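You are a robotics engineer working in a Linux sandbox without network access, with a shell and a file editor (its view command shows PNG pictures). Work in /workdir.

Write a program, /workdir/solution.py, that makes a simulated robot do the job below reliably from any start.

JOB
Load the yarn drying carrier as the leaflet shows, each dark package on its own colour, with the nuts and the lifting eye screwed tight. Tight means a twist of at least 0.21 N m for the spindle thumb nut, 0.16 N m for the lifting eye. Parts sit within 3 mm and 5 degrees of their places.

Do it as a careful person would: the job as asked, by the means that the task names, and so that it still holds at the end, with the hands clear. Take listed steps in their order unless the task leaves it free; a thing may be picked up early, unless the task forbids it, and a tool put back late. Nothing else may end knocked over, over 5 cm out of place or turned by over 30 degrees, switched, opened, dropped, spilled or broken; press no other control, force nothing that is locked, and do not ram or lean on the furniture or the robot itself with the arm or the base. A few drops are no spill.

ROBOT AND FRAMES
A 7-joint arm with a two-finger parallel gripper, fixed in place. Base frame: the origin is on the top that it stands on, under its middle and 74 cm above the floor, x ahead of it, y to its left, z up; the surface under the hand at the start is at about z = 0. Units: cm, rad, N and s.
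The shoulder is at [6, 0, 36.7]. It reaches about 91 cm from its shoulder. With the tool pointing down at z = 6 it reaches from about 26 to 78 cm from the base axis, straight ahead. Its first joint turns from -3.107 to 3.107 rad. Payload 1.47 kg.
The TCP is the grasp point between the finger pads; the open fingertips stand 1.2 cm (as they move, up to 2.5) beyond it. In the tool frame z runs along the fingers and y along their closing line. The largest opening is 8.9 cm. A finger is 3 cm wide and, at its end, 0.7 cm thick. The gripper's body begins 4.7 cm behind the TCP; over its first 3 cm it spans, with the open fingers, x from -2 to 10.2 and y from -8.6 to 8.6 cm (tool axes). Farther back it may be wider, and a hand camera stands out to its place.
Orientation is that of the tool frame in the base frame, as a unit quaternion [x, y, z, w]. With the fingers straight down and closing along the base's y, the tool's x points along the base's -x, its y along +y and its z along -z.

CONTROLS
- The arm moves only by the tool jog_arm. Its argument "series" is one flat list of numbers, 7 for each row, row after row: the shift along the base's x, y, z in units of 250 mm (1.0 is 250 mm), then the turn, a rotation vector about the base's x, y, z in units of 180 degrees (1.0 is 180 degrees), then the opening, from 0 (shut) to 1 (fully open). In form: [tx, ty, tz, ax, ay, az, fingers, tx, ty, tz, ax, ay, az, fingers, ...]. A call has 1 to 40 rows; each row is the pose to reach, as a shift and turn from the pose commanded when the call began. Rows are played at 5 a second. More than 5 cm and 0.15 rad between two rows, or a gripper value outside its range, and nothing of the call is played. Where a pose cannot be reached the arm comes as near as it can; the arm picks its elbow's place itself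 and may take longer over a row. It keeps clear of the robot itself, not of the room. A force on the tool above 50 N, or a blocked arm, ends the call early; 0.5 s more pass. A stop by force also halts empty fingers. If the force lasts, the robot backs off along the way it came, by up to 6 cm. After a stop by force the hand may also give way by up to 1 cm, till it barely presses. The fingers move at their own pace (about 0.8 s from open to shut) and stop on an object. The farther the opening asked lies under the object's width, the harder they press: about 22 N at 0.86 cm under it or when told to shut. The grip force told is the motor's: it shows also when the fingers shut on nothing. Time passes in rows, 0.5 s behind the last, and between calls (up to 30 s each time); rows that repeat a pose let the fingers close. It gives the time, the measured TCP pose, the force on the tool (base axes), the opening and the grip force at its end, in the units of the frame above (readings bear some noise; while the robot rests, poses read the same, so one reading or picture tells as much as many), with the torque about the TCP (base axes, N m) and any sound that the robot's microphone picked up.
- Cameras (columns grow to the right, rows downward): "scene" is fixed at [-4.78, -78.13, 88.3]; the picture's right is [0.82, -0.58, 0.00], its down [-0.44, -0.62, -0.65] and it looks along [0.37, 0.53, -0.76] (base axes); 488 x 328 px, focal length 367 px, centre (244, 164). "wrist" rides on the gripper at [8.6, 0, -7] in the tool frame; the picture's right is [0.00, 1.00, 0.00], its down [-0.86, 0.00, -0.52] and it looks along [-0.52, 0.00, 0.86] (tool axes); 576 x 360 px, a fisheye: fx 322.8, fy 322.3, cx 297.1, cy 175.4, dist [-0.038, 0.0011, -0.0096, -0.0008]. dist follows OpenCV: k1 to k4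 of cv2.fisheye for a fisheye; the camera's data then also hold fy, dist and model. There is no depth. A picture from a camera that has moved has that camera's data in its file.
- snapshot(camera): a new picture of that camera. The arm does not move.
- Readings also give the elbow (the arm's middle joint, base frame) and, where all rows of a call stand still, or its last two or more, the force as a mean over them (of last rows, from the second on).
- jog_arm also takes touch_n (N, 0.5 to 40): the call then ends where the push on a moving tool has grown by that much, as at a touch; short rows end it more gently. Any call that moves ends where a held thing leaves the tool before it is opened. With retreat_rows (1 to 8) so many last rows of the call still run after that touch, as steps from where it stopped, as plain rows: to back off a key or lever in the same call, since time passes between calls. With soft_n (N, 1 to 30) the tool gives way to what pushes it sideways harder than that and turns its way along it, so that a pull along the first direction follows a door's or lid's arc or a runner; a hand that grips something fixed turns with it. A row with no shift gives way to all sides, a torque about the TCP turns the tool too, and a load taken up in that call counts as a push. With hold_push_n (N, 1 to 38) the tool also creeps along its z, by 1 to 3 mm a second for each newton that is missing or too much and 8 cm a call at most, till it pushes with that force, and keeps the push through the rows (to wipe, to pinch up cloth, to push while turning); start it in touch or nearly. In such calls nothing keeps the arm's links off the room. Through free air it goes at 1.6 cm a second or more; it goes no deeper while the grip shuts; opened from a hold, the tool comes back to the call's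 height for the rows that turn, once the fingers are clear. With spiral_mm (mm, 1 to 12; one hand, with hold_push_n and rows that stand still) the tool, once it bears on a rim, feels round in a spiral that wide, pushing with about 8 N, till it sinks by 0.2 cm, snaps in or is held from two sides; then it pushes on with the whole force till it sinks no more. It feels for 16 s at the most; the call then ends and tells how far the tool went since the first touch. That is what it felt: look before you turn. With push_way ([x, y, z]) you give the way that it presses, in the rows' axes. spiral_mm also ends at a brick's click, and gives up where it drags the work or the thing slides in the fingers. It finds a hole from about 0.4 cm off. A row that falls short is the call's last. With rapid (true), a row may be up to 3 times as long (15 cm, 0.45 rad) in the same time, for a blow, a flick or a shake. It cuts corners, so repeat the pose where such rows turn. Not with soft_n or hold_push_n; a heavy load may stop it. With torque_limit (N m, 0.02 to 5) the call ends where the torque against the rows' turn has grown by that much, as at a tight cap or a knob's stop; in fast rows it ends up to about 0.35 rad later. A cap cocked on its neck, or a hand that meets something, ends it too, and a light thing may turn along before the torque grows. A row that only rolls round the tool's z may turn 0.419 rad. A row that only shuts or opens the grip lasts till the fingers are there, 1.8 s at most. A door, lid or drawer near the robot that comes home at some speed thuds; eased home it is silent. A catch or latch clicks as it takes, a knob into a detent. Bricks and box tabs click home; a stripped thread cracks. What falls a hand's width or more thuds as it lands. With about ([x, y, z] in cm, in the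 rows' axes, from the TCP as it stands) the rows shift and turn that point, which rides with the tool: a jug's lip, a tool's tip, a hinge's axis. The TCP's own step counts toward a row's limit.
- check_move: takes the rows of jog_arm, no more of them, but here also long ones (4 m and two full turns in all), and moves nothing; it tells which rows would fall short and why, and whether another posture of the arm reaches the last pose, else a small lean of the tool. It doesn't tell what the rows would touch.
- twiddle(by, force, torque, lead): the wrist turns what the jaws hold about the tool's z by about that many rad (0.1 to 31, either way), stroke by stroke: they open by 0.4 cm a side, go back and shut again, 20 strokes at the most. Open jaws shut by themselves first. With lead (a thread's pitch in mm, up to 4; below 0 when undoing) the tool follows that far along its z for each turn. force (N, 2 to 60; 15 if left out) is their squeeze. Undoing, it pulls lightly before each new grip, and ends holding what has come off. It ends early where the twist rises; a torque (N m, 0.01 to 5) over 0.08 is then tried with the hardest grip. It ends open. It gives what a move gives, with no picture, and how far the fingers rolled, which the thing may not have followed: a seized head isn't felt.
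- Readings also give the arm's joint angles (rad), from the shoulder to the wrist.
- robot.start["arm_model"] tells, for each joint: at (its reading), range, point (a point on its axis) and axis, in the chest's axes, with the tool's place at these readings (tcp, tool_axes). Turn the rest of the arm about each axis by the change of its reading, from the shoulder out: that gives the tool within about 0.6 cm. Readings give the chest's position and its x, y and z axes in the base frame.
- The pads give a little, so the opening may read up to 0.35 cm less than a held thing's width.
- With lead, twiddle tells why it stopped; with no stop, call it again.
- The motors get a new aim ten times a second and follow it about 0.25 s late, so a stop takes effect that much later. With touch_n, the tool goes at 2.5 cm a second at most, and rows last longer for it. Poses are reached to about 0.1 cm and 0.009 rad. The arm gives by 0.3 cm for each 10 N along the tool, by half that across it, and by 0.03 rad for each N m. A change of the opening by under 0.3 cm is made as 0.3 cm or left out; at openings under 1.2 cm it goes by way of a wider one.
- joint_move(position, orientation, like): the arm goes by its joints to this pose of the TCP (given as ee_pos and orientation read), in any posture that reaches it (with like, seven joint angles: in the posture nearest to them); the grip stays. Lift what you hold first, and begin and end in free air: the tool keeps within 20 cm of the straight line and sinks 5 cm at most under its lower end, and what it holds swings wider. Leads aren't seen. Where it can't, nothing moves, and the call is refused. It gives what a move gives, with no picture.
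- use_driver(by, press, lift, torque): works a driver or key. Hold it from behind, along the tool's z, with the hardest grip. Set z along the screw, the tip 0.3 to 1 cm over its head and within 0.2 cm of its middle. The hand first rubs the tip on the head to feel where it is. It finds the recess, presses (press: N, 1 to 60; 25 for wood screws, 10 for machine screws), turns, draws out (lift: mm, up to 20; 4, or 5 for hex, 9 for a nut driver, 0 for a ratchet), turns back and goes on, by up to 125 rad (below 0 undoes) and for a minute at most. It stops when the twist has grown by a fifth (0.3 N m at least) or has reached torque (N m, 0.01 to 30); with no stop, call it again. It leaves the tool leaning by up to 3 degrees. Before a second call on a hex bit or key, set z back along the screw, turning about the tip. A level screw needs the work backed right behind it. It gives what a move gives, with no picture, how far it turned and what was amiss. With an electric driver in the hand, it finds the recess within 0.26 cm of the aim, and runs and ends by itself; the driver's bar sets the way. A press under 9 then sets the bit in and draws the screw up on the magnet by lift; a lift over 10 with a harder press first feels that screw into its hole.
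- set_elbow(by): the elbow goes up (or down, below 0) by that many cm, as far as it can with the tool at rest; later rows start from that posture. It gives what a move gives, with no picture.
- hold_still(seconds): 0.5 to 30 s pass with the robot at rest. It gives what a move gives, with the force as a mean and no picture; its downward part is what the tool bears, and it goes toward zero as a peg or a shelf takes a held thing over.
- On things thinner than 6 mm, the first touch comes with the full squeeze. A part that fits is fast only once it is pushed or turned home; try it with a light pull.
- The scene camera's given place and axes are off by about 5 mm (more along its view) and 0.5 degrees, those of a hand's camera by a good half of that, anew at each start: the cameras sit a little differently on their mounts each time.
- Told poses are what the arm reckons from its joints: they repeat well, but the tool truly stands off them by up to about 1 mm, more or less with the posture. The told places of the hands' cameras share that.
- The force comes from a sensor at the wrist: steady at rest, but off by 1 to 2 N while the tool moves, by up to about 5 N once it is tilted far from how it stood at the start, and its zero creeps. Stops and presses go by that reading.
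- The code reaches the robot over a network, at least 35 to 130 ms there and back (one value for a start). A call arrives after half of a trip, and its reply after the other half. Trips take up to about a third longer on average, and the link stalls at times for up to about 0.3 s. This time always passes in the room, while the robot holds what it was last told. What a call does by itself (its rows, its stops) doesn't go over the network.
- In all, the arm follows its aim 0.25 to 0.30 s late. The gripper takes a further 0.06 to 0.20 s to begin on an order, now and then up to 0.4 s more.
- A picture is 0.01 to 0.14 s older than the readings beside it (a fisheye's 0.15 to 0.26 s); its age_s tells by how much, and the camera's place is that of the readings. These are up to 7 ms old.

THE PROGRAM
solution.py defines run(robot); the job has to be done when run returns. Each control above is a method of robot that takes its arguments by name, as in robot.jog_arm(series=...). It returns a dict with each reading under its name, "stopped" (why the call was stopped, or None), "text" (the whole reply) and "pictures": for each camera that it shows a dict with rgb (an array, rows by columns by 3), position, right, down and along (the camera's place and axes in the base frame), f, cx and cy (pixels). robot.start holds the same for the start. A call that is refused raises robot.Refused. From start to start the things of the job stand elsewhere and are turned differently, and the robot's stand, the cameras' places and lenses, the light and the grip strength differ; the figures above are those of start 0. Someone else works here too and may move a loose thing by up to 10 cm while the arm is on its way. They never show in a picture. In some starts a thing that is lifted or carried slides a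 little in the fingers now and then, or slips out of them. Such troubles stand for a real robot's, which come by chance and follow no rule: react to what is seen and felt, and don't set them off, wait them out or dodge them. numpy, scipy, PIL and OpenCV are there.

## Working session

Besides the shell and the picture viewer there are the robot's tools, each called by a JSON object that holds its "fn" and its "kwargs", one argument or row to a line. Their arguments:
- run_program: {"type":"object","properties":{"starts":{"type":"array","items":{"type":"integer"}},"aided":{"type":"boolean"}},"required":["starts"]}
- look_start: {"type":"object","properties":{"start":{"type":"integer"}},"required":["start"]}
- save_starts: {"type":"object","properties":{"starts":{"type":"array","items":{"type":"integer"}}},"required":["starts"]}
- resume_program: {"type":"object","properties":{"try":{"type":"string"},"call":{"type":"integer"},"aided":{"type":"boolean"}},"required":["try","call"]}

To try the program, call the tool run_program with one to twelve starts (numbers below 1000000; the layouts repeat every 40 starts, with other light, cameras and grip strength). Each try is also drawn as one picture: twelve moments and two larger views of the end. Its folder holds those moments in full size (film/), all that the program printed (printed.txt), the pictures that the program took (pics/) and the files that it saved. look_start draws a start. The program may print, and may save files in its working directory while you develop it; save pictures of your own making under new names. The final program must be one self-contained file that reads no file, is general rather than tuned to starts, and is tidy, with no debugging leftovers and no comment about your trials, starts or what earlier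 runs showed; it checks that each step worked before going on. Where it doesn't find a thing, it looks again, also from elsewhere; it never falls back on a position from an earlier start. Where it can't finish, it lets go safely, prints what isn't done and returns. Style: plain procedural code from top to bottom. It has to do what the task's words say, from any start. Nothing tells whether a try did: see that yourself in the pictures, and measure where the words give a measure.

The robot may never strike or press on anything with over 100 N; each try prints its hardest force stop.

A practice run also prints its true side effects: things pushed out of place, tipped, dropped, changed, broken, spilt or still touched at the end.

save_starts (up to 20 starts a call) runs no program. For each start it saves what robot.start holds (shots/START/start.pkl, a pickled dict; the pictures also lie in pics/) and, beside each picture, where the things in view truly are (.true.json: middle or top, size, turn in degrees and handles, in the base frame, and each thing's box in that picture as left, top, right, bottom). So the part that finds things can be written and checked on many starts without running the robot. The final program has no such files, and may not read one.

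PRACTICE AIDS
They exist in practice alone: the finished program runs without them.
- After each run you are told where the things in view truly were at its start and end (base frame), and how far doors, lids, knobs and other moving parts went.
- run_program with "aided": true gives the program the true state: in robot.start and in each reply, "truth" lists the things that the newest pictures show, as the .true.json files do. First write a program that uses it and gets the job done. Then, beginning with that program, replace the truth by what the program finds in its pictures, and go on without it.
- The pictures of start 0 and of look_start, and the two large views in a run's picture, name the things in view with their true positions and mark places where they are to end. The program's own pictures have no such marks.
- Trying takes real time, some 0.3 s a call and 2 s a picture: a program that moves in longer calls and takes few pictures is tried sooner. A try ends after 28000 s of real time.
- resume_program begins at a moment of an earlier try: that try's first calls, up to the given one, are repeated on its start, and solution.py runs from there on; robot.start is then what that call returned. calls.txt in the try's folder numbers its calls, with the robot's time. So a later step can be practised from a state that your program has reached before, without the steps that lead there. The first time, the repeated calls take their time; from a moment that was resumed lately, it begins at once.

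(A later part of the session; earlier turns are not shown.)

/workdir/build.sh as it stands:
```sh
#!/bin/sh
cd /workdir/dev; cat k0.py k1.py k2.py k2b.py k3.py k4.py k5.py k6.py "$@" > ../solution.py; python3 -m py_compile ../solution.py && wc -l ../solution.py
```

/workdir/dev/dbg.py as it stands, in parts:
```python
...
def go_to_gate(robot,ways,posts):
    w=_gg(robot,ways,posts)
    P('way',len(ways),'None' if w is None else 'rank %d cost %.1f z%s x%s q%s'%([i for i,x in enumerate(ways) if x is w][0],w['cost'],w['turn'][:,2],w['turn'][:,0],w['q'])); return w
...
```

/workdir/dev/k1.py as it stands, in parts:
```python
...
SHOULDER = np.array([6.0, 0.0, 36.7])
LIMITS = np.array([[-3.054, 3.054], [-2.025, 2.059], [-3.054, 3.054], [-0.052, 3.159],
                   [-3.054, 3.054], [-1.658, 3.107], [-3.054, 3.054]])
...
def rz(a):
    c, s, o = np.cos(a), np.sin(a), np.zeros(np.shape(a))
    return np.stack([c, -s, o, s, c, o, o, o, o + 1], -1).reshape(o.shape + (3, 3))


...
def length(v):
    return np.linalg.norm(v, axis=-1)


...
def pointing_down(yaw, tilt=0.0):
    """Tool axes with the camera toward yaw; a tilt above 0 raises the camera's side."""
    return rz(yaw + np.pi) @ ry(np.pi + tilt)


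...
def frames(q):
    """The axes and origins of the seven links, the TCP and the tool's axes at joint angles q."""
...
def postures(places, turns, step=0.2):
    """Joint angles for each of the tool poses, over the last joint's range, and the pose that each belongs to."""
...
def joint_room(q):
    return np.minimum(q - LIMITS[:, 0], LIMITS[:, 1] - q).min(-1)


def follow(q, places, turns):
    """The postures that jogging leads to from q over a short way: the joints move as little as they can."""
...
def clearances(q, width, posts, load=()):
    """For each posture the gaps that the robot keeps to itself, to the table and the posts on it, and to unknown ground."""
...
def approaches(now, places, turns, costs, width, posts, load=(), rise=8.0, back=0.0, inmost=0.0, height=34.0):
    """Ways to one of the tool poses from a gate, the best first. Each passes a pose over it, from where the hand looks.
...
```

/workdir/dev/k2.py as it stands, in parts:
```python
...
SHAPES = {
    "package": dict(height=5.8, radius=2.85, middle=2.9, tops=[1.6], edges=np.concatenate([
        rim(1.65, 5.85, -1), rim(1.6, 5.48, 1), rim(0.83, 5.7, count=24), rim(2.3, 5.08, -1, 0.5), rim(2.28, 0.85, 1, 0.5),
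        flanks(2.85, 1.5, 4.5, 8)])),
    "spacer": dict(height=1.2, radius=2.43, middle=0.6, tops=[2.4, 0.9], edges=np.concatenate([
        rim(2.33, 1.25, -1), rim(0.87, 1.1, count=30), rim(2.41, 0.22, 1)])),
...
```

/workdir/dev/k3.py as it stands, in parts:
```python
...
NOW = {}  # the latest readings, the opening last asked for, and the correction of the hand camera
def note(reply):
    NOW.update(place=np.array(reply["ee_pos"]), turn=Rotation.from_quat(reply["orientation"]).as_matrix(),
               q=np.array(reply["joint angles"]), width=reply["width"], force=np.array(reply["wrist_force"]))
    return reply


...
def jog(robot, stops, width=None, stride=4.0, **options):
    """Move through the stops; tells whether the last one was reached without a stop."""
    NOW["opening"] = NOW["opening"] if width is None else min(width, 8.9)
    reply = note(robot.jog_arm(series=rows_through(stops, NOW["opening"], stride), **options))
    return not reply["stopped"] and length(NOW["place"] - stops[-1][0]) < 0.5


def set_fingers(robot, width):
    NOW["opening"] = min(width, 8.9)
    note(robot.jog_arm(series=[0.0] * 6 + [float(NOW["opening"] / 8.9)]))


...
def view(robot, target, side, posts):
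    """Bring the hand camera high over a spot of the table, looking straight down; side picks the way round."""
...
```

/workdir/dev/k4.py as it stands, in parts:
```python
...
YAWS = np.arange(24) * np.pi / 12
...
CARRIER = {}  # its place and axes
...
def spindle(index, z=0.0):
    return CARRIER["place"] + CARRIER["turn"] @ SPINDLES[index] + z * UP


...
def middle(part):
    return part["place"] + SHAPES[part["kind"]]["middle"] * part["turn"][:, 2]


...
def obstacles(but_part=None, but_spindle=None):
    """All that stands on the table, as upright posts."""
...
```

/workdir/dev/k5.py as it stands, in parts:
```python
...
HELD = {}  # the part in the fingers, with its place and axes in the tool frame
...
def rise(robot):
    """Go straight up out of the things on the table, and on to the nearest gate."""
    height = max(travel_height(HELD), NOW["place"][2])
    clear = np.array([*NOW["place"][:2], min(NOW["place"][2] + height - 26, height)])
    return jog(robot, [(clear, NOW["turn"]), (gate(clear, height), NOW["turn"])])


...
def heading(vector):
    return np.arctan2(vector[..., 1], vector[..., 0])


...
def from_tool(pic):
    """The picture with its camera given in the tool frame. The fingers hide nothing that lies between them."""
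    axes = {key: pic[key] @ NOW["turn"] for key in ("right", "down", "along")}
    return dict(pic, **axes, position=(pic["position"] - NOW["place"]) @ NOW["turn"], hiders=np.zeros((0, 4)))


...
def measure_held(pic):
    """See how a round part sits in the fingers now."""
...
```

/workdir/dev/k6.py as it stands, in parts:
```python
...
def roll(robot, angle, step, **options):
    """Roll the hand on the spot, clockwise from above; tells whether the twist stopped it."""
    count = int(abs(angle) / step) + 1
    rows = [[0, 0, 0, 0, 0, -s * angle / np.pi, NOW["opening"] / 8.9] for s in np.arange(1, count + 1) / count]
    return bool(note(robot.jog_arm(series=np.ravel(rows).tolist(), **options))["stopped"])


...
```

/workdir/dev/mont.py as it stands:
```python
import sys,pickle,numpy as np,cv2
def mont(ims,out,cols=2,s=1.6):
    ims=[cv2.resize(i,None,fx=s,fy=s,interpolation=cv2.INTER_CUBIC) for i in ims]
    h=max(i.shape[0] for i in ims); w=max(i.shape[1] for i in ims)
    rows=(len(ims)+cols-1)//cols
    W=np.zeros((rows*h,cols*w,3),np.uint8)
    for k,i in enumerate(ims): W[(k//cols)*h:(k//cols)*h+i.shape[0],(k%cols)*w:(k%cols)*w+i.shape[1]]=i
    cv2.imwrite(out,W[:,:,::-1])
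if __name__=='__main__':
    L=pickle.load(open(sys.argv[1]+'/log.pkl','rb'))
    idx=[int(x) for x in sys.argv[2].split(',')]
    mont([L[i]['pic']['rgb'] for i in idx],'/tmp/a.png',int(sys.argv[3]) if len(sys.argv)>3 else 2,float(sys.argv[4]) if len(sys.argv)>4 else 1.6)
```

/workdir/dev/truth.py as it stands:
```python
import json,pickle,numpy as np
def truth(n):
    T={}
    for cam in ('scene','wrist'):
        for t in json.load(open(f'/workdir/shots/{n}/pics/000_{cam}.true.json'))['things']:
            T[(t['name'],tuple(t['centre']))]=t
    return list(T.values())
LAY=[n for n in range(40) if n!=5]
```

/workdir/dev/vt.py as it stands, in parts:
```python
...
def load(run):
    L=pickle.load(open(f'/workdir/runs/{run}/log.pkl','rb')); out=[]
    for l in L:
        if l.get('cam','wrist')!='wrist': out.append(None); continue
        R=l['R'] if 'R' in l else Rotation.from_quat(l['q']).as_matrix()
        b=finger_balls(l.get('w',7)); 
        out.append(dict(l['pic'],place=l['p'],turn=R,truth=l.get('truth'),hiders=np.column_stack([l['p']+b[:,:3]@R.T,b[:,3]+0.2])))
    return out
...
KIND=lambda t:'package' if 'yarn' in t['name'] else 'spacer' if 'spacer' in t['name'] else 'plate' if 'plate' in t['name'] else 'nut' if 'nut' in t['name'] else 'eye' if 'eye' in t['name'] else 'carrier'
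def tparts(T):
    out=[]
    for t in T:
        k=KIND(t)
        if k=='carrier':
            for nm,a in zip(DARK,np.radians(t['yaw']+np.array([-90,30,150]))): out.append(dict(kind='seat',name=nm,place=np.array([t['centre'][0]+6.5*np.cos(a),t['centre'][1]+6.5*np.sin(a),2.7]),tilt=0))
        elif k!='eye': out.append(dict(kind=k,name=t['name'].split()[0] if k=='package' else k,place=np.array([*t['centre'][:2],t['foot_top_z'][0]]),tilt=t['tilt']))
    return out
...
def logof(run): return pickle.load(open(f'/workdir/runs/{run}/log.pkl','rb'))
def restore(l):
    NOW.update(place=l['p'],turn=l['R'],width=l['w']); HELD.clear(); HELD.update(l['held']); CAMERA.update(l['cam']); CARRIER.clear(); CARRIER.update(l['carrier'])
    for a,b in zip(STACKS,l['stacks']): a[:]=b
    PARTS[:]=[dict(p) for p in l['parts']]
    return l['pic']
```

```bash
cd /workdir; cat > dev/t11.py <<'E'
from vt import *
posts=np.array([[6,0,1,1.]])
for P in ([16.3,9.4],[19.2,-6.9],[20.4,7.3],[21,9.6],[26,-.5],[20.3,-17.4],[20,24]):
    place=np.array([*P,19.6]); out=heading(place-SHOULDER)
    turns=pointing_down(np.array([out])); q,_=postures(place[None],turns,0.25)
    q2,_=postures(place[None],pointing_down(np.array([out+1.5])),0.25); q=np.concatenate([q,q2])
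    res=[]
    for x in q:
        Q=np.tile(x,(41,1)); Q[:,6]=np.linspace(-3,3,41); own=clearances(Q,4.4,posts)[0]
        ok=own>0.6; best=0;c=0
        for o in ok: c=c+1 if o else 0; best=max(best,c)
        jr=np.minimum(x-LIMITS[:,0],LIMITS[:,1]-x)[:6].min()
        res.append((best*.15,jr,own.max(),x))
    print(P,'r %.1f'%length((place-SHOULDER)[:2]))
    seen=[]
    for b,jr,om,x in sorted(res,key=lambda r:-(min(r[0],4)+6*min(r[1],.3)+.2*min(r[2],4))):
        if abs(x[0]-out)<2 and all(abs(x[:6]-y[:6]).max()>1.0 for y in seen):
            seen.append(x); print('   range %.1f jr %.2f own %.1f'%(b,jr,om),x[:6],'elbow',frames(x)[1][3].round(0))
        if len(seen)>=4: break
E
python3 dev/t11.py
```

```text
[16.3, 9.4] r 13.9
   range 2.5 jr 0.21 own 2.7 [ 2.13 -0.87 -0.89  2.95  2.36 -1.  ] elbow [ 20. -15.  58.]
   range 1.2 jr 0.26 own 1.2 [-0.01 -0.48  0.52  2.86 -2.79 -0.74] elbow [-4.  3. 65.]
   range 1.5 jr 0.07 own 2.8 [ 1.1  -0.41 -0.26  2.84  2.98 -0.7 ] elbow [ 4. -7. 66.]
   range 0.0 jr 0.25 own -1.9 [-1.23  0.69  2.37  2.91  2.52 -0.86] elbow [ 15. -14.  62.]
[19.2, -6.9] r 14.9
   range 3.8 jr 0.24 own 3.6 [ 0.94 -0.86 -0.93  2.92  2.33 -1.01] elbow [ -3. -19.  58.]
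   range 3.6 jr 0.27 own 3.5 [ 1.38  0.72 -2.28  2.89 -2.44 -0.9 ] elbow [13. 16. 61.]
   range 3.0 jr 0.28 own 1.6 [-1.27 -0.45  0.57  2.83 -2.78 -0.73] elbow [ 6.  9. 65.]
   range 2.7 jr 0.07 own 3.7 [-0.1  -0.37 -0.29  2.81  2.98 -0.69] elbow [-0. -1. 66.]
[20.4, 7.3] r 16.1
   range 3.9 jr 0.27 own 4.8 [ 1.93 -0.85 -0.99  2.88  2.3  -1.01] elbow [ 17. -17.  58.]
   range 4.2 jr 0.21 own 0.8 [ 1.9   1.29 -2.04  2.95 -2.08 -1.38] elbow [ 2. 28. 47.]
   range 3.1 jr 0.29 own 2.2 [-0.39 -0.42  0.64  2.79 -2.77 -0.72] elbow [-0.  6. 65.]
   range 2.9 jr 0.08 own 4.0 [ 0.9  -0.33 -0.34  2.77  2.97 -0.68] elbow [ 4. -5. 66.]
[21, 9.6] r 17.8
   range 4.2 jr 0.32 own 6.6 [ 2.12 -0.88 -1.08  2.84  2.24 -1.05] elbow [ 21. -16.  57.]
   range 3.8 jr 0.40 own 1.7 [-1.4   0.48  2.25  2.76  2.6  -0.77] elbow [ 12. -10.  64.]
   range 3.8 jr 0.39 own 1.6 [ 2.5   0.51 -2.23  2.77 -2.57 -0.79] elbow [-1. 10. 64.]
   range 3.8 jr 0.39 own 1.5 [-0.64 -0.51  0.91  2.77 -2.57 -0.79] elbow [-1. 10. 64.]
[26, -0.5] r 20.0
   range 6.1 jr 0.42 own 4.2 [ 1.61  0.68 -2.01  2.74 -2.34 -0.91] elbow [10. 17. 61.]
   range 6.1 jr 0.47 own 5.2 [ 1.29 -0.45 -1.04  2.69  2.58 -0.77] elbow [  7. -11.  64.]
   range 6.1 jr 0.32 own 4.0 [-1.16 -0.33  0.94  2.67 -2.73 -0.72] elbow [ 7.  8. 65.]
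   range 6.1 jr 0.45 own 3.4 [-1.88  0.43  2.11  2.69  2.6  -0.76] elbow [  7. -11.  64.]
[20.3, -17.4] r 22.5
   range 6.1 jr 0.30 own 5.7 [-2.69  0.28  1.98  2.58  2.75 -0.72] elbow [ 3. -7. 65.]
   range 6.1 jr 0.45 own 4.5 [ 0.52  1.01 -1.88  2.71 -2.09 -1.18] elbow [29.  7. 54.]
   range 6.1 jr 0.30 own 4.4 [ 0.45 -0.28 -1.16  2.58  2.75 -0.72] elbow [ 3. -7. 65.]
   range 6.1 jr 0.43 own 5.5 [-2.62 -1.01  1.27  2.71 -2.09 -1.18] elbow [29.  7. 54.]
[20, 24] r 27.8
   range 6.1 jr 0.34 own 9.0 [-0.21  0.29  1.42  2.39  2.71 -0.75] elbow [16.  3. 65.]
   range 6.1 jr 0.39 own 5.4 [ 2.31  0.32 -1.46  2.4  -2.67 -0.76] elbow [ 3. 11. 64.]
   range 6.1 jr 0.39 own 5.4 [-0.83 -0.32  1.68  2.4  -2.67 -0.76] elbow [ 3. 11. 64.]
   range 6.1 jr 0.38 own 5.6 [-0.9   1.2   1.91  2.78 -1.13  1.34] elbow [ 27. -18.  49.]
```

```bash
cd /workdir; cat > dev/e6.py <<'E'


def roll_room(q, way, width, posts):
    _, _, places, turns = frames(q)
    room, free = np.zeros(len(q)), np.ones(len(q), bool)
    for angle in np.arange(0.3, 3.7, 0.3):
        q = follow(q, places, rz(-way * angle) @ turns)
        free &= (joint_room(q) > 0.12) & (clearances(q, width, posts)[0] > 0.7)
        room += 0.3 * free
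    return room


def _run(robot):
    note(robot.start); NOW["opening"] = 8.9
    c = [t for t in robot.start["truth"] if 'carrier' in t['name']][0]
    CARRIER.update(place=np.array([*c['centre'][:2], 0]), turn=rz(np.radians(c['yaw'] - 90)))
    index = int(np.argmin([length((spindle(i) - SHOULDER)[:2]) for i in range(3)]))
    rise(robot); set_fingers(robot, 4.4)
    posts = obstacles(but_spindle=index)
    ways = approaches(NOW["q"], np.tile(spindle(index, 20.2), (24, 1)), pointing_down(YAWS), 0 * YAWS, 4.4, posts, rise=5)
    q = np.array([w['q'] for w in ways])
    a, b = roll_room(q, 1, 4.4, posts), roll_room(q, -1, 4.4, posts)
    for w, x, y in zip(ways, a, b): w['room'] = (x, y); w['cost'] += 6 * max(3.3 - x - y, 0)
    ways.sort(key=lambda w: w['cost'])
    for w in ways[:3]: print('cand %.1f' % w['cost'], np.array(w['room']), w['q'], w['high'])
    way = go_to_gate(robot, ways, obstacles())
    if way is None: print('no way'); return
    print('gate', NOW['q'], 'plan', way['high'])
    print(jog(robot, [(way['over'], way['turn']), (way['place'], way['turn'])]), NOW['q'], 'plan', way['q'])
    for rep in range(2):
        for s in (1, -1):
            room = roll_room(NOW['q'][None], s, 4.4, posts)[0]
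            rows = np.ravel([[0, 0, 0, 0, 0, -s * x / np.pi, 4.4 / 8.9] for x in np.arange(0.3, 5, 0.3)]).tolist()
            text = robot.check_move(series=rows)['text']
            q = NOW['q'][None]; _, _, pl, tu = frames(q)
            for x in np.arange(0.3, room + .01, .3): q = follow(q, pl, rz(-s * x) @ tu)
            st = roll(robot, s * room, 0.3) if room else None
            print('roll %.1f' % (s * room), st, NOW['place'], NOW['q'], 'pred', q[0], text[:110] if rep == 0 else '')
    rise(robot)
    print('back', view(robot, np.array([45, 0, 0]), 1, obstacles()), NOW['q'])
E
./build.sh dbg.py e6.py
```

```text
1546 ../solution.py
```

{"fn": "run_program", "kwargs": {
  "starts": [32,9,6,16,12,0],
  "aided": true
}}

```text
start 32: the program ran to its end; ended at 22 s after 17 calls; force stops 0; side effects: none; picture: runs/023_start32/film.png
truly, at the start (base frame, cm): drying carrier middle [22.9, 9.3, 9.2], turned -91.0 degrees; red yarn package middle [39.1, 27.6, 3.4], turned -88.0 degrees; pink yarn package middle [20.3, 35.5, 3.4], turned 52.0 degrees; package spacer middle [39.5, -9.8, 1.1], turned -90.0 degrees; top plate middle [27.0, -13.2, 1.1], turned -163.0 degrees; green yarn package middle [20.2, 26.7, 3.4], turned -88.0 degrees; yellow yarn package middle [29.6, 27.1, 3.4], turned -88.0 degrees; package spacer middle [39.5, -18.0, 1.1], turned -90.0 degrees; top plate middle [34.7, -35.6, 0.6], turned 107.0 degrees; blue yarn package middle [28.9, 43.1, 3.4], turned -88.0 degrees; white yarn package middle [38.4, 43.5, 3.4], turned -88.0 degrees; package spacer middle [39.5, -26.2, 1.1], turned -90.0 degrees; top plate middle [25.2, -34.7, 0.6], turned -170.0 degrees; spindle thumb nut middle [20.5, -9.8, 1.4], turned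 -90.0 degrees; spindle thumb nut middle [20.5, -18.0, 1.4], turned -90.0 degrees; spindle thumb nut middle [20.5, -26.2, 1.4], turned -90.0 degrees
truly, at the end (base frame, cm): drying carrier middle [22.9, 9.3, 9.2], turned -91.0 degrees; red yarn package middle [39.1, 27.6, 3.4], turned -88.0 degrees; pink yarn package middle [20.3, 35.5, 3.4], turned 52.0 degrees; package spacer middle [39.5, -9.8, 1.1], turned -90.0 degrees; top plate middle [27.0, -13.2, 1.1], turned -163.0 degrees; green yarn package middle [20.2, 26.7, 3.4], turned -88.0 degrees; yellow yarn package middle [29.6, 27.1, 3.4], turned -88.0 degrees; package spacer middle [39.5, -18.0, 1.1], turned -90.0 degrees; top plate middle [34.7, -35.6, 0.6], turned 107.0 degrees; blue yarn package middle [28.9, 43.1, 3.4], turned -88.0 degrees; white yarn package middle [38.4, 43.5, 3.4], turned -88.0 degrees; package spacer middle [39.5, -26.2, 1.1], turned -90.0 degrees; top plate middle [25.2, -34.7, 0.6], turned -170.0 degrees; spindle thumb nut middle [20.5, -9.8, 1.4], turned -90.0 degrees; spindle thumb nut middle [20.5, -18.0, 1.4], turned -90.0 degrees; spindle thumb nut middle [20.5, -26.2, 1.4], turned -90.0 degrees
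cand 9.5 [0.9 2.7] [ 1.68 -0.57 -0.64  2.87  2.68 -0.81 -0.9 ] [ 1.87 -0.43 -0.85  2.27  2.8  -1.19 -1.15]
cand 9.5 [0.9 2.7] [ 1.87 -0.68 -0.75  2.89  2.55 -0.88 -0.7 ] [ 2.11 -0.58 -0.95  2.29  2.66 -1.25 -0.95]
cand 9.6 [0.9 2.4] [ 2.05 -0.82 -0.84  2.92  2.42 -0.98 -0.5 ] [ 2.29 -0.75 -0.99  2.32  2.52 -1.35 -0.75]
gate [ 1.85 -0.41 -0.84  2.27  2.81 -1.18 -1.17] plan [ 1.87 -0.43 -0.85  2.27  2.8  -1.19 -1.15]
True [ 1.66 -0.56 -0.63  2.86  2.69 -0.8  -0.93] plan [ 1.68 -0.57 -0.64  2.87  2.68 -0.81 -0.9 ]
roll 0.9 False [16.51  9.39 20.19] [ 1.35 -0.46 -0.43  2.85  2.86 -0.74 -0.28] pred [ 1.36 -0.46 -0.45  2.84  2.86 -0.74 -0.29] would fall short: row 4, 5, 6, 7, 8, 9, 10, 11, 12, 13, 14 (row 4: the arm would meet the robot's body; short 
roll -0.6 False [16.5   9.43 20.21] [ 1.54 -0.52 -0.56  2.86  2.76 -0.77 -0.73] pred [ 1.54 -0.52 -0.55  2.86  2.75 -0.77 -0.72] would fall short: row 14, 15, 16 (row 14: joint 6, 7 at its end (1 is at the shoulder); short by 0.1 cm and 0.
roll 0.6 False [16.47  9.37 20.27] [ 1.33 -0.47 -0.43  2.85  2.87 -0.74 -0.3 ] pred [ 1.34 -0.47 -0.43  2.85  2.86 -0.74 -0.3 ] 
roll -0.6 False [16.46  9.4  20.19] [ 1.56 -0.53 -0.58  2.86  2.74 -0.78 -0.72] pred [ 1.53 -0.52 -0.56  2.86  2.76 -0.78 -0.74] 
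back True [-0.58 -0.32  0.01  2.37  0.57  1.25 -2.  ]
stacks [0, 0, 0, 0] t 22 cpu 2

start 9: the program ran to its end; ended at 26 s after 17 calls; force stops 0; side effects: none; picture: runs/023_start9/film.png
truly, at the start (base frame, cm): drying carrier middle [25.5, -7.1, 9.2], turned -88.0 degrees; red yarn package middle [41.7, 16.6, 3.5], turned 31.0 degrees; pink yarn package middle [23.0, 25.7, 3.4], turned -88.0 degrees; package spacer middle [34.9, -54.2, 0.6], turned 32.0 degrees; top plate middle [30.0, -24.8, 1.1], turned -90.0 degrees; green yarn package middle [20.6, 13.1, 3.4], turned -90.0 degrees; yellow yarn package middle [33.1, 11.2, 3.4], turned -106.0 degrees; package spacer middle [39.5, -33.0, 1.1], turned -90.0 degrees; top plate middle [30.0, -33.0, 1.1], turned -90.0 degrees; blue yarn package middle [30.0, 29.0, 3.4], turned -90.0 degrees; white yarn package middle [36.9, 25.1, 3.7], turned 44.0 degrees; package spacer middle [39.5, -41.2, 1.1], turned -90.0 degrees; top plate middle [24.4, -55.1, 0.6], turned -77.0 degrees; spindle thumb nut middle [23.3, -26.5, 1.4], turned -143.0 degrees; spindle thumb nut middle [20.5, -33.0, 1.4], turned -90.0 degrees; spindle thumb nut middle [22.5, -41.8, 1.4], turned 60.0 degrees
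truly, at the end (base frame, cm): drying carrier middle [25.5, -7.1, 9.2], turned -88.0 degrees; red yarn package middle [41.7, 16.6, 3.5], turned 31.0 degrees; pink yarn package middle [23.0, 25.7, 3.4], turned -88.0 degrees; package spacer middle [34.9, -54.2, 0.6], turned 32.0 degrees; top plate middle [30.0, -24.8, 1.1], turned -90.0 degrees; green yarn package middle [20.6, 13.1, 3.4], turned -90.0 degrees; yellow yarn package middle [33.1, 11.2, 3.4], turned -106.0 degrees; package spacer middle [39.5, -33.0, 1.1], turned -90.0 degrees; top plate middle [30.0, -33.0, 1.1], turned -90.0 degrees; blue yarn package middle [30.0, 29.0, 3.4], turned -90.0 degrees; white yarn package middle [36.9, 25.1, 3.7], turned 44.0 degrees; package spacer middle [39.5, -41.2, 1.1], turned -90.0 degrees; top plate middle [24.4, -55.1, 0.6], turned -77.0 degrees; spindle thumb nut middle [23.3, -26.5, 1.4], turned -143.0 degrees; spindle thumb nut middle [20.5, -33.0, 1.4], turned -90.0 degrees; spindle thumb nut middle [22.5, -41.8, 1.4], turned 60.0 degrees
cand 7.5 [0.3 3. ] [ 0.68 -0.67 -0.8   2.87  2.52 -0.88 -0.1 ] [ 0.89 -0.6  -0.96  2.29  2.63 -1.27 -0.33]
cand 7.5 [0.  3.3] [ 0.62 -0.63 -0.77  2.86  2.56 -0.85  0.1 ] [ 0.83 -0.55 -0.94  2.29  2.68 -1.24 -0.13]
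cand 7.6 [0.3 3.3] [ 0.49 -0.56 -0.7   2.84  2.65 -0.81 -0.3 ] [ 0.67 -0.45 -0.87  2.27  2.77 -1.19 -0.54]
gate [ 0.88 -0.59 -0.95  2.29  2.64 -1.26 -0.34] plan [ 0.89 -0.6  -0.96  2.29  2.63 -1.27 -0.33]
True [ 0.66 -0.65 -0.79  2.86  2.54 -0.87 -0.13] plan [ 0.68 -0.67 -0.8   2.87  2.52 -0.88 -0.1 ]
roll 0.3 False [19.05 -7.36 20.18] [ 0.56 -0.59 -0.74  2.85  2.6  -0.83  0.07] pred [ 0.57 -0.59 -0.74  2.85  2.6  -0.83  0.08] would fall short: row 3, 4, 5, 6, 7, 8, 9, 10, 11, 12 (row 3: the arm would meet the robot's body; short by 0.
roll -3.3 False [19.01 -7.39 20.2 ] [ 1.15 -1.24 -1.02  2.97  2.16 -1.33 -2.53] pred [ 1.24 -1.41 -1.06  2.99  2.1  -1.48 -2.42] would fall short: row 14, 15, 16 (row 14: joint 6, 7 at its end (1 is at the shoulder); short by 0.1 cm and 0.
roll 3.3 False [19.02 -7.42 20.17] [ 0.35 -0.5  -0.62  2.83  2.73 -0.77 -0.13] pred [ 0.37 -0.51 -0.63  2.83  2.72 -0.77 -0.12] 
roll -3.6 False [19.04 -7.35 20.22] [ 1.19 -1.32 -1.04  2.98  2.13 -1.4  -2.78] pred [ 1.2  -1.32 -1.05  2.98  2.13 -1.4  -2.77] 
back True [-0.58 -0.31  0.02  2.36  0.57  1.26 -2.  ]
stacks [0, 0, 0, 0] t 26 cpu 2

start 6: the program ran to its end; ended at 29 s after 17 calls; force stops 0; side effects: none; picture: runs/023_start6/film.png
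truly, at the start (base frame, cm): drying carrier middle [26.9, 7.8, 9.2], turned -87.0 degrees; red yarn package middle [49.8, 39.9, 2.9], turned 72.0 degrees; pink yarn package middle [19.8, 39.4, 3.4], turned 157.0 degrees; package spacer middle [38.3, -14.2, 1.1], turned 163.0 degrees; top plate middle [26.9, -15.2, 1.1], turned 36.0 degrees; green yarn package middle [20.5, 28.0, 3.4], turned -90.0 degrees; yellow yarn package middle [30.0, 28.0, 3.4], turned -90.0 degrees; package spacer middle [34.2, -40.0, 0.6], turned -24.0 degrees; top plate middle [26.8, -24.0, 1.1], turned -159.0 degrees; blue yarn package middle [30.0, 44.0, 3.4], turned -90.0 degrees; white yarn package middle [39.5, 44.0, 3.4], turned -90.0 degrees; package spacer middle [39.5, -26.2, 1.1], turned -90.0 degrees; top plate middle [26.2, -35.4, 0.6], turned 15.0 degrees; spindle thumb nut middle [20.5, -9.8, 1.4], turned -90.0 degrees; spindle thumb nut middle [20.5, -18.0, 1.4], turned -90.0 degrees; spindle thumb nut middle [20.5, -26.2, 1.4], turned -90.0 degrees
truly, at the end (base frame, cm): drying carrier middle [26.9, 7.8, 9.2], turned -87.0 degrees; red yarn package middle [49.8, 39.9, 2.9], turned 72.0 degrees; pink yarn package middle [19.8, 39.4, 3.4], turned 157.0 degrees; package spacer middle [38.3, -14.2, 1.1], turned 163.0 degrees; top plate middle [26.9, -15.2, 1.1], turned 36.0 degrees; green yarn package middle [20.5, 28.0, 3.4], turned -90.0 degrees; yellow yarn package middle [30.0, 28.0, 3.4], turned -90.0 degrees; package spacer middle [34.2, -40.0, 0.6], turned -24.0 degrees; top plate middle [26.8, -24.0, 1.1], turned -159.0 degrees; blue yarn package middle [30.0, 44.0, 3.4], turned -90.0 degrees; white yarn package middle [39.5, 44.0, 3.4], turned -90.0 degrees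; package spacer middle [39.5, -26.2, 1.1], turned -90.0 degrees; top plate middle [26.2, -35.4, 0.6], turned 15.0 degrees; spindle thumb nut middle [20.5, -9.8, 1.4], turned -90.0 degrees; spindle thumb nut middle [20.5, -18.0, 1.4], turned -90.0 degrees; spindle thumb nut middle [20.5, -26.2, 1.4], turned -90.0 degrees
cand 7.4 [1.8 1.8] [ 1.86 -0.78 -0.94  2.86  2.38 -0.97 -1.3 ] [ 2.04 -0.76 -0.99  2.32  2.51 -1.36 -1.52]
cand 7.4 [2.7 0.9] [ 1.85 -0.76 -0.94  2.85  2.39 -0.96 -2.1 ] [ 2.03 -0.75 -0.99  2.32  2.52 -1.35 -2.32]
cand 7.4 [0.9 2.7] [ 1.82 -0.74 -0.92  2.85  2.41 -0.94 -0.3 ] [ 2.   -0.72 -0.98  2.31  2.54 -1.33 -0.51]
gate [ 2.02 -0.75 -0.98  2.32  2.52 -1.34 -1.53] plan [ 2.04 -0.76 -0.99  2.32  2.51 -1.36 -1.52]
True [ 1.85 -0.75 -0.95  2.85  2.4  -0.95 -1.32] plan [ 1.86 -0.78 -0.94  2.86  2.38 -0.97 -1.3 ]
roll 1.8 False [20.45  7.51 20.22] [ 1.29 -0.43 -0.61  2.78  2.79 -0.74 -0.09] pred [ 1.31 -0.43 -0.63  2.79  2.78 -0.74 -0.08] would fall short: row 7, 8, 9, 10, 11, 12, 13, 14, 15, 16 (row 7: the arm would meet the robot's body; short b
roll -3.6 False [20.46  7.49 20.21] [ 2.16 -1.22 -1.07  2.92  2.13 -1.33 -2.71] pred [ 2.16 -1.2  -1.07  2.92  2.13 -1.32 -2.71] would fall short: row 15, 16 (row 15: joint 6, 7 at its end (1 is at the shoulder); short by 0.2 cm and 0.314 
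roll 3.6 False [20.4   7.5  20.25] [ 1.28 -0.43 -0.6   2.79  2.79 -0.74 -0.08] pred [ 1.33 -0.43 -0.63  2.78  2.77 -0.75 -0.06] 
roll -3.6 False [20.37  7.48 20.16] [ 2.17 -1.22 -1.07  2.93  2.13 -1.33 -2.71] pred [ 2.16 -1.2  -1.07  2.92  2.14 -1.32 -2.71] 
back True [-0.58 -0.31  0.02  2.36  0.57  1.26 -1.99]
stacks [0, 0, 0, 0] t 29 cpu 2

start 16: the program ran to its end; ended at 29 s after 17 calls; force stops 0; side effects: none; picture: runs/023_start16/film.png
truly, at the start (base frame, cm): drying carrier middle [27.4, 9.7, 9.2], turned -90.0 degrees; red yarn package middle [39.9, 36.1, 3.4], turned -90.0 degrees; pink yarn package middle [17.0, 36.4, 3.5], turned -98.0 degrees; package spacer middle [37.6, -9.4, 1.1], turned -94.0 degrees; top plate middle [28.1, -8.8, 1.1], turned -94.0 degrees; green yarn package middle [19.8, 27.8, 3.4], turned -87.0 degrees; yellow yarn package middle [29.3, 28.3, 3.4], turned -87.0 degrees; package spacer middle [37.1, -17.5, 1.1], turned -94.0 degrees; top plate middle [27.6, -16.9, 1.1], turned -94.0 degrees; blue yarn package middle [27.1, 40.9, 3.4], turned 4.0 degrees; white yarn package middle [37.9, 44.8, 3.4], turned -87.0 degrees; package spacer middle [32.6, -24.5, 1.1], turned 97.0 degrees; top plate middle [26.4, -37.8, 0.6], turned -55.0 degrees; spindle thumb nut middle [18.7, -8.1, 1.4], turned -94.0 degrees; spindle thumb nut middle [18.1, -16.3, 1.4], turned -94.0 degrees; spindle thumb nut middle [17.6, -24.5, 1.4], turned -94.0 degrees
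truly, at the end (base frame, cm): drying carrier middle [27.4, 9.7, 9.2], turned -90.0 degrees; red yarn package middle [39.9, 36.1, 3.4], turned -90.0 degrees; pink yarn package middle [17.0, 36.4, 3.5], turned -98.0 degrees; package spacer middle [37.6, -9.4, 1.1], turned -94.0 degrees; top plate middle [28.1, -8.8, 1.1], turned -94.0 degrees; green yarn package middle [19.8, 27.8, 3.4], turned -87.0 degrees; yellow yarn package middle [29.3, 28.3, 3.4], turned -87.0 degrees; package spacer middle [37.1, -17.5, 1.1], turned -94.0 degrees; top plate middle [27.6, -16.9, 1.1], turned -94.0 degrees; blue yarn package middle [27.1, 40.9, 3.4], turned 4.0 degrees; white yarn package middle [37.9, 44.8, 3.4], turned -87.0 degrees; package spacer middle [32.6, -24.5, 1.1], turned 97.0 degrees; top plate middle [26.4, -37.8, 0.6], turned -55.0 degrees; spindle thumb nut middle [18.7, -8.1, 1.4], turned -94.0 degrees; spindle thumb nut middle [18.1, -16.3, 1.4], turned -94.0 degrees; lifting eye middle [19.2, 47.7, 1.7], turned -164.0 degrees
cand 7.8 [0.6 3.3] [ 1.69 -0.47 -0.84  2.75  2.64 -0.78 -0.3 ] [ 1.8  -0.47 -0.89  2.27  2.75 -1.2  -0.46]
cand 7.8 [1.8 2.1] [ 1.73 -0.5  -0.87  2.76  2.61 -0.8  -1.3 ] [ 1.85 -0.5  -0.91  2.28  2.72 -1.22 -1.47]
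cand 7.8 [0.9 3. ] [ 1.74 -0.5  -0.88  2.76  2.6  -0.8  -0.5 ] [ 1.86 -0.51 -0.92  2.28  2.71 -1.22 -0.67]
gate [ 1.77 -0.46 -0.87  2.28  2.77 -1.2  -0.48] plan [ 1.8  -0.47 -0.89  2.27  2.75 -1.2  -0.46]
True [ 1.65 -0.44 -0.82  2.74  2.67 -0.77 -0.34] plan [ 1.69 -0.47 -0.84  2.75  2.64 -0.78 -0.3 ]
roll 0.6 False [20.92  9.7  20.19] [ 1.45 -0.37 -0.69  2.73  2.8  -0.73  0.08] pred [ 1.46 -0.37 -0.69  2.73  2.79 -0.73  0.09] would fall short: row 14, 15, 16 (row 14: joint 5, 7 at its end (1 is at the shoulder); short by 0.2 cm and 0.
roll -3.6 False [20.99  9.74 20.26] [ 2.27 -1.19 -1.11  2.88  2.1  -1.31 -2.55] pred [ 2.26 -1.17 -1.11  2.88  2.11 -1.3  -2.55] would fall short: row 15, 16 (row 15: joint 6, 7 at its end (1 is at the shoulder); short by 0.3 cm and 0.157 
roll 3.6 False [20.9   9.71 20.23] [ 1.46 -0.36 -0.7   2.72  2.8  -0.73  0.08] pred [ 1.51 -0.37 -0.74  2.72  2.78 -0.74  0.11] 
roll -3.6 False [20.94  9.71 20.24] [ 2.27 -1.19 -1.11  2.88  2.1  -1.31 -2.54] pred [ 2.27 -1.16 -1.11  2.88  2.11 -1.29 -2.55] 
back True [-0.59 -0.32  0.02  2.37  0.58  1.26 -2.  ]
stacks [0, 0, 0, 0] t 29 cpu 2

start 12: the program ran to its end; ended at 27 s after 16 calls; force stops 0; side effects: none; picture: runs/023_start12/film.png
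truly, at the start (base frame, cm): drying carrier middle [30.5, -5.1, 9.2], turned -136.0 degrees; red yarn package middle [57.0, 4.0, 3.4], turned -27.0 degrees; pink yarn package middle [46.8, 20.1, 3.4], turned -5.0 degrees; package spacer middle [28.1, -27.8, 1.1], turned -135.0 degrees; top plate middle [21.4, -21.1, 1.1], turned -135.0 degrees; green yarn package middle [39.8, 12.9, 3.4], turned -134.0 degrees; yellow yarn package middle [50.3, 9.2, 3.4], turned -149.0 degrees; package spacer middle [18.7, -36.1, 1.1], turned 159.0 degrees; top plate middle [15.6, -26.9, 1.1], turned -135.0 degrees; blue yarn package middle [57.7, 17.7, 3.4], turned -134.0 degrees; white yarn package middle [51.3, 27.8, 3.6], turned 145.0 degrees; package spacer middle [9.3, -46.4, 0.6], turned 139.0 degrees; top plate middle [9.8, -32.7, 1.1], turned -135.0 degrees; spindle thumb nut middle [14.6, -14.3, 1.4], turned -135.0 degrees; spindle thumb nut middle [11.5, -18.8, 1.4], turned -8.0 degrees; spindle thumb nut middle [3.1, -25.9, 1.4], turned -135.0 degrees
truly, at the end (base frame, cm): drying carrier middle [30.5, -5.1, 9.2], turned -136.0 degrees; red yarn package middle [57.0, 4.0, 3.4], turned -27.0 degrees; pink yarn package middle [46.8, 20.1, 3.4], turned -5.0 degrees; package spacer middle [28.1, -27.8, 1.1], turned -135.0 degrees; top plate middle [21.4, -21.1, 1.1], turned -135.0 degrees; green yarn package middle [39.8, 12.9, 3.4], turned -134.0 degrees; yellow yarn package middle [50.3, 9.2, 3.4], turned -149.0 degrees; package spacer middle [18.7, -36.1, 1.1], turned 159.0 degrees; top plate middle [15.6, -26.9, 1.1], turned -135.0 degrees; blue yarn package middle [57.7, 17.7, 3.4], turned -134.0 degrees; white yarn package middle [51.3, 27.8, 3.6], turned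 145.0 degrees; package spacer middle [9.3, -46.4, 0.6], turned 139.0 degrees; top plate middle [9.8, -32.7, 1.1], turned -135.0 degrees; spindle thumb nut middle [14.6, -14.3, 1.4], turned -135.0 degrees; spindle thumb nut middle [11.5, -18.8, 1.4], turned -8.0 degrees; spindle thumb nut middle [3.1, -25.9, 1.4], turned -135.0 degrees
cand 1.7 [2.1 1.2] [ 1.04 -1.72 -1.13  2.99 -1.15  1.78  0.9 ] [ 1.37 -1.46 -0.78  2.56 -0.82  1.87  0.95]
cand 1.7 [2.7 1.2] [ 1.02 -1.68 -1.12  2.99 -1.14  1.74  0.1 ] [ 1.34 -1.44 -0.78  2.57 -0.81  1.84  0.15]
cand 1.7 [1.8 2.1] [ 0.96 -1.57 -1.09  3.   -1.09  1.64  1.1 ] [ 1.26 -1.36 -0.77  2.58 -0.77  1.77  1.13]
gate [ 1.29 -1.39 -0.78  2.58 -0.79  1.79  0.89] plan [ 1.37 -1.46 -0.78  2.56 -0.82  1.87  0.95]
True [ 0.99 -1.62 -1.1   3.   -1.11  1.68  0.86] plan [ 1.04 -1.72 -1.13  2.99 -1.15  1.78  0.9 ]
roll 2.1 False [26.01 -0.45 20.22] [ 0.76 -1.27 -0.94  3.03 -0.92  1.34  2.77] pred [ 0.76 -1.29 -0.94  3.04 -0.92  1.34  2.77] would fall short: row 12, 13, 14, 15, 16 (row 12: the arm would meet the robot's body; short by 0.0 cm and 0.2
roll -3.6 False [26.   -0.47 20.21] [ 1.04 -1.73 -1.13  2.99 -1.16  1.79 -0.6 ] pred [ 1.11 -1.85 -1.15  2.98 -1.2   1.91 -0.55] every row is in reach
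roll 3.0 False [25.97 -0.44 20.25] [ 0.74 -1.24 -0.92  3.04 -0.89  1.31  2.16] pred [ 0.74 -1.25 -0.93  3.04 -0.9   1.32  2.15] 
roll -3.6 False [26.01 -0.47 20.21] [ 1.03 -1.7  -1.13  2.99 -1.15  1.76 -1.21] pred [ 1.08 -1.83 -1.15  2.98 -1.19  1.89 -1.16] 
back True [-0.58 -0.3   0.01  2.36  0.57  1.27 -1.99]
stacks [0, 0, 0, 0] t 27 cpu 2

start 0: the program ran to its end; ended at 23 s after 15 calls; force stops 0; side effects: none; picture: runs/023_start0/film.png
truly, at the start (base frame, cm): drying carrier middle [26.8, -17.5, 9.2], turned -91.0 degrees; red yarn package middle [40.6, 11.7, 3.5], turned -114.0 degrees; pink yarn package middle [20.6, 22.6, 3.4], turned -96.0 degrees; package spacer middle [38.9, -62.6, 0.6], turned 130.0 degrees; top plate middle [30.0, -34.8, 1.1], turned -90.0 degrees; green yarn package middle [19.3, 10.8, 3.4], turned 83.0 degrees; yellow yarn package middle [27.9, 13.8, 3.4], turned 13.0 degrees; package spacer middle [39.5, -43.0, 1.1], turned -90.0 degrees; top plate middle [26.1, -41.8, 1.1], turned 0.0 degrees; blue yarn package middle [30.0, 21.6, 3.4], turned -96.0 degrees; white yarn package middle [39.5, 20.7, 3.4], turned -96.0 degrees; package spacer middle [39.5, -51.2, 1.1], turned -90.0 degrees; top plate middle [33.0, -52.6, 1.1], turned -1.0 degrees; spindle thumb nut middle [22.2, -32.8, 1.4], turned 139.0 degrees; spindle thumb nut middle [20.5, -43.0, 1.4], turned -90.0 degrees; spindle thumb nut middle [22.2, -48.8, 1.4], turned -30.0 degrees
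truly, at the end (base frame, cm): drying carrier middle [26.8, -17.5, 9.2], turned -91.0 degrees; red yarn package middle [40.6, 11.7, 3.5], turned -114.0 degrees; pink yarn package middle [20.6, 22.6, 3.4], turned -96.0 degrees; package spacer middle [38.9, -62.6, 0.6], turned 130.0 degrees; top plate middle [30.0, -34.8, 1.1], turned -90.0 degrees; green yarn package middle [19.3, 10.8, 3.4], turned 83.0 degrees; yellow yarn package middle [27.9, 13.8, 3.4], turned 13.0 degrees; package spacer middle [39.5, -43.0, 1.1], turned -90.0 degrees; top plate middle [26.1, -41.8, 1.1], turned 0.0 degrees; blue yarn package middle [30.0, 21.6, 3.4], turned -96.0 degrees; white yarn package middle [39.5, 20.7, 3.4], turned -96.0 degrees; package spacer middle [39.5, -51.2, 1.1], turned -90.0 degrees; top plate middle [33.0, -52.6, 1.1], turned -1.0 degrees; spindle thumb nut middle [22.2, -32.8, 1.4], turned 139.0 degrees; spindle thumb nut middle [20.5, -43.0, 1.4], turned -90.0 degrees; spindle thumb nut middle [22.2, -48.8, 1.4], turned -30.0 degrees
cand 1.0 [3.6 1.2] [ 0.29 -1.68 -1.17  2.91 -1.21  1.77 -1.5 ] [ 0.54 -1.49 -0.78  2.56 -0.84  1.9  -1.46]
cand 1.0 [3.6 0.6] [ 0.27 -1.64 -1.17  2.91 -1.19  1.73 -2.3 ] [ 0.51 -1.46 -0.78  2.56 -0.82  1.87 -2.27]
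cand 1.2 [3.6 1.2] [ 0.31 -1.73 -1.18  2.91 -1.22  1.82 -0.7 ] [ 0.57 -1.52 -0.78  2.55 -0.85  1.93 -0.65]
gate [ 0.54 -1.49 -0.79  2.56 -0.84  1.9  -1.45] plan [ 0.54 -1.49 -0.78  2.56 -0.84  1.9  -1.46]
True [ 0.3  -1.7  -1.18  2.91 -1.21  1.79 -1.49] plan [ 0.29 -1.68 -1.17  2.91 -1.21  1.77 -1.5 ]
roll 3.6 False [ 20.28 -17.34  20.23] [-0.01 -1.14 -0.99  2.96 -0.93  1.25  1.86] pred [-0.01 -1.16 -1.    2.96 -0.94  1.25  1.86] every row is in reach
roll -3.6 False [ 20.32 -17.39  20.24] [ 0.29 -1.71 -1.18  2.91 -1.21  1.79 -1.5 ] pred [ 0.29 -1.71 -1.18  2.91 -1.22  1.8  -1.49] every row is in reach
roll 3.6 False [ 20.31 -17.37  20.25] [-0.01 -1.15 -1.    2.96 -0.94  1.25  1.86] pred [ 0.01 -1.15 -1.    2.96 -0.95  1.27  1.87] 
roll -3.6 False [ 20.35 -17.34  20.22] [ 0.3  -1.71 -1.18  2.91 -1.22  1.79 -1.5 ] pred [ 0.3  -1.71 -1.17  2.91 -1.22  1.8  -1.48] 
back True [-0.58 -0.31  0.02  2.36  0.56  1.26 -1.99]
stacks [0, 0, 0, 0] t 23 cpu 1
```

```bash
cd /workdir; grep -h "spiral" runs/022_*/calls.txt | head -2; grep -h "spiral" runs/02[0-2]_*/trace.txt | sed -E 's/.*STOP//' | cut -c1-50 | sort | uniq -c; grep -h "torque_" runs/022_start13/trace.txt | tail -6 | cut -c1-200;  cat > dev/t12.py <<'E'
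from vt import *
import glob,pickle
rows=[]
for d in sorted(glob.glob('runs/022_*')):
    L=logof(d.split('/')[1])
    for i,l in enumerate(L):
        h=l['held']
        if not h or h['kind']=='eye' or not l['truth']: continue
        c=l['p']+l['R']@(h['place']+SHAPES[h['kind']]['middle']*h['turn'][:,2])
        T=[t for t in l['truth'] if KIND(t)==h['kind'] and length(np.array(t['centre'])-c)<2.5]
        if not T: continue
        rows.append((d[9:],i,l,T[0]))
print(len(rows),rows[0][3])
pickle.dump([(a,i,{k:v for k,v in l.items() if k!='truth'},t) for a,i,l,t in rows],open('dev/held2.pkl','wb'))
E
python3 dev/t12.py
```

```text
      1    #556 jog_arm hold_p=5,spiral=3 p [31.18  4.06 2
      1    #626 jog_arm hold_p=5,spiral=3 p [20.58 14.88 2
      1    #627 jog_arm hold_p=5,spiral=4 p [20.7  14.87 2
      1    #744 jog_arm hold_p=5,spiral=3 p [20.44  8.84 2
      1    #745 jog_arm hold_p=5,spiral=4 p [20.52  8.78 2
      1    #746 jog_arm hold_p=5,spiral=3 p [19.78 14.53 2
      1    #747 jog_arm hold_p=5,spiral=4 p [19.73 14.47 2
      1    #824 jog_arm hold_p=5,spiral=3 p [19.56 14.61 2
      1    #825 jog_arm hold_p=5,spiral=4 p [19.56 14.54 2
      1    #837 jog_arm hold_p=5,spiral=3 p [20.41  8.86 2
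      1    #838 jog_arm hold_p=5,spiral=4 p [20.42  8.73 2
      1   #82 jog_arm {'hold_push_n': 5, 'spiral_mm': 3, '
      1   #84 jog_arm {'hold_push_n': 5, 'spiral_mm': 3, '
      1   #85 jog_arm {'hold_push_n': 5, 'spiral_mm': 3, '
     21  row 5: it sank and bears again, or is held from t
      1  stopped in row 5: it sank and bears again, or is 
208 {'name': 'green yarn package', 'centre': [18.6, -14.1, 23.2], 'size': [5.7, 5.7, 5.8], 'yaw': -9.0, 'tilt': 0, 'foot_top_z': [20.3, 26.2]}
```

```bash
cd /workdir; cat > dev/t13.py <<'E'
from vt import *
rows=pickle.load(open('dev/held2.pkl','rb')); kind=sys.argv[1]; last=None; E=[]
for a,i,l,t in rows:
    h=l['held']
    if h['kind']!=kind: continue
    first=last!=(a,i-1); last=(a,i)
    if not first or abs(l['p'][2]-25)>9: continue
    pic=restore(l); m=SHAPES[kind]['middle']
    true=(np.array(t['centre'])-l['p'])@l['R']
    prior=middle(HELD)-true; a0=HELD['turn'][0,2]
    ok=measure_held(from_tool(pic)); post=middle(HELD)-true; E.append((prior,post))
    if abs(prior).max()>float(sys.argv[2]) or abs(post).max()>float(sys.argv[2]) or t['tilt']>2: print(a,i,'w %.2f lean %.2f'%(l['w'],a0),'prior err',prior,'post err',post,'dlean %.2f'%(HELD['turn'][0,2]-a0),'tilt',t['tilt'],ok)
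E=np.array(E); print(len(E),'median',np.median(E,0).ravel(),'rms',np.sqrt((E**2).mean(0)).ravel())
E
for k in nut; do python3 dev/t13.py $k 0.2; done; for k in plate spacer package; do python3 dev/t13.py $k 0.3; done
```

```text
start0 78 w 3.13 lean 0.00 prior err [ 0.36 -0.01 -0.46] post err [ 0.21  0.01 -0.25] dlean -0.00 tilt 0 True
start12 49 w 3.00 lean 0.39 prior err [-0.06 -0.04 -0.05] post err [ 0.22  0.05 -0.38] dlean 0.00 tilt 0 True
start12 76 w 3.00 lean -0.00 prior err [ 0.2  -0.03 -0.49] post err [ 0.33 -0.05 -0.26] dlean 0.00 tilt 0 True
start13 56 w 3.12 lean -0.00 prior err [ 0.26  0.01 -0.48] post err [ 0.32 -0.06 -0.26] dlean 0.00 tilt 0 True
start13 71 w 3.12 lean 0.19 prior err [-0.02 -0.03  0.22] post err [ 0.19  0.06 -0.17] dlean 0.00 tilt 5 True
start16 141 w 3.13 lean 0.00 prior err [0.08 0.02 0.02] post err [ 0.28  0.05 -0.13] dlean 0.00 tilt 1 True
start17 55 w 3.07 lean -0.39 prior err [0.02 0.02 0.06] post err [-0.11  0.08  0.2 ] dlean -0.00 tilt 1 True
start18 142 w 3.14 lean 0.00 prior err [-0.22  0.04  0.07] post err [-0.1   0.09 -0.04] dlean -0.00 tilt 1 True
start21 49 w 3.08 lean -0.39 prior err [-0.04 -0.06  0.06] post err [-0.23 -0.15  0.46] dlean -0.13 tilt 1 True
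start22 55 w 3.00 lean -0.20 prior err [0.02 0.05 0.01] post err [-0.06  0.21  0.03] dlean -0.00 tilt 0 True
start48 50 w 3.00 lean 0.20 prior err [-0.09 -0.04  0.02] post err [ 0.22  0.11 -0.34] dlean 0.00 tilt 1 True
start48 77 w 3.00 lean -0.00 prior err [ 0.15  0.   -0.81] post err [ 0.18  0.08 -0.2 ] dlean 0.06 tilt 0 True
start48 91 w 3.11 lean 0.00 prior err [ 0.31 -0.03 -0.4 ] post err [ 0.35 -0.01 -0.28] dlean 0.00 tilt 0 True
41 median [ 0.04 -0.    0.02 -0.    0.05  0.01] rms [0.13 0.04 0.2  0.15 0.09 0.17]
start18 50 w 5.28 lean -0.00 prior err [0.44 0.09 0.07] post err [0.01 0.21 0.24] dlean -0.19 tilt 1 True
36 median [ 0.03 -0.01 -0.01  0.01  0.05 -0.01] rms [0.1  0.04 0.04 0.08 0.09 0.08]
36 median [ 0.03  0.01  0.03 -0.06  0.09  0.04] rms [0.08 0.04 0.05 0.09 0.11 0.1 ]
start1 26 w 5.55 lean -0.00 prior err [ 0.05 -0.04 -0.7 ] post err [ 0.01 -0.    0.08] dlean 0.02 tilt 1 True
start1 32 w 5.73 lean 0.00 prior err [-0.03 -0.02  0.08] post err [-0.04 -0.02  0.15] dlean 0.00 tilt 3 True
start13 37 w 5.72 lean 0.00 prior err [-0.09 -0.03  0.09] post err [ 0.09 -0.05 -0.07] dlean -0.07 tilt 4 True
start16 43 w 5.69 lean 0.01 prior err [ 0.03  0.04 -0.03] post err [ 0.31  0.17 -0.22] dlean 0.00 tilt 1 True
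start16 64 w 5.69 lean 0.00 prior err [0.01 0.03 0.13] post err [ 0.07  0.17 -0.04] dlean 0.05 tilt 3 True
start48 13 w 5.51 lean 0.00 prior err [ 0.05 -0.    0.02] post err [-0.01  0.04 -0.07] dlean 0.06 tilt 3 True
74 median [ 0.01  0.01  0.01  0.04  0.05 -0.05] rms [0.1  0.03 0.1  0.1  0.1  0.09]
```

```bash
cd /workdir; cat > dev/t14.py <<'E'
from vt import *
import glob,re
for d in sorted(glob.glob('runs/022_*')):
    L=logof(d.split('/')[1]); prev=None; out=[]
    for line in open(d+'/trace.txt'):
        m=re.match(r'\s*> take \{(\w+) \[([^\]]*)\]',line)
        if m and m[1]!='eye':
            p=np.array(m[2].split(),float); prev=(m[1],p)
        m=re.match(r'\s*snap (\d+)',line)
        if m and prev:
            l=L[int(m[1])]; T=[t for t in tparts(l['truth']) if t['name']==prev[0]]
            if T:
                t=min(T,key=lambda t:length(t['place']-prev[1])); e=prev[1]-t['place']
                if abs(e).max()>.25: out.append('%s#%s z%.1f err%s tilt%d'%(prev[0],m[1],prev[1][2],e.round(1),t['tilt']))
            prev=None
    print(d[9:],'; '.join(out))
E
python3 dev/t14.py
```

```text
start0 red#18 z0.5 err[2.8 1.2 0. ] tilt0; nut#77 z0.9 err[0.1 0.2 0.4] tilt0
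start1 
start12 nut#75 z0.9 err[0.1 0.1 0.4] tilt0Traceback (most recent call last):
  File "/workdir/dev/t14.py", line 11, in <module>
    l=L[int(m[1])]; T=[t for t in tparts(l['truth']) if t['name']==prev[0]]
                                  ~~~~~~^^^^^^^^^^^^
  File "/workdir/dev/vt.py", line 24, in tparts
    for nm,a in zip(DARK,np.radians(t['yaw']+np.array([-90,30,150]))): out.append(dict(kind='seat',name=nm,place=np.array([t['centre'][0]+6.5*np.cos(a),t['centre'][1]+6.5*np.sin(a),2.7]),tilt=0))
                                    ~^^^^^^^
KeyError: 'yaw'
```

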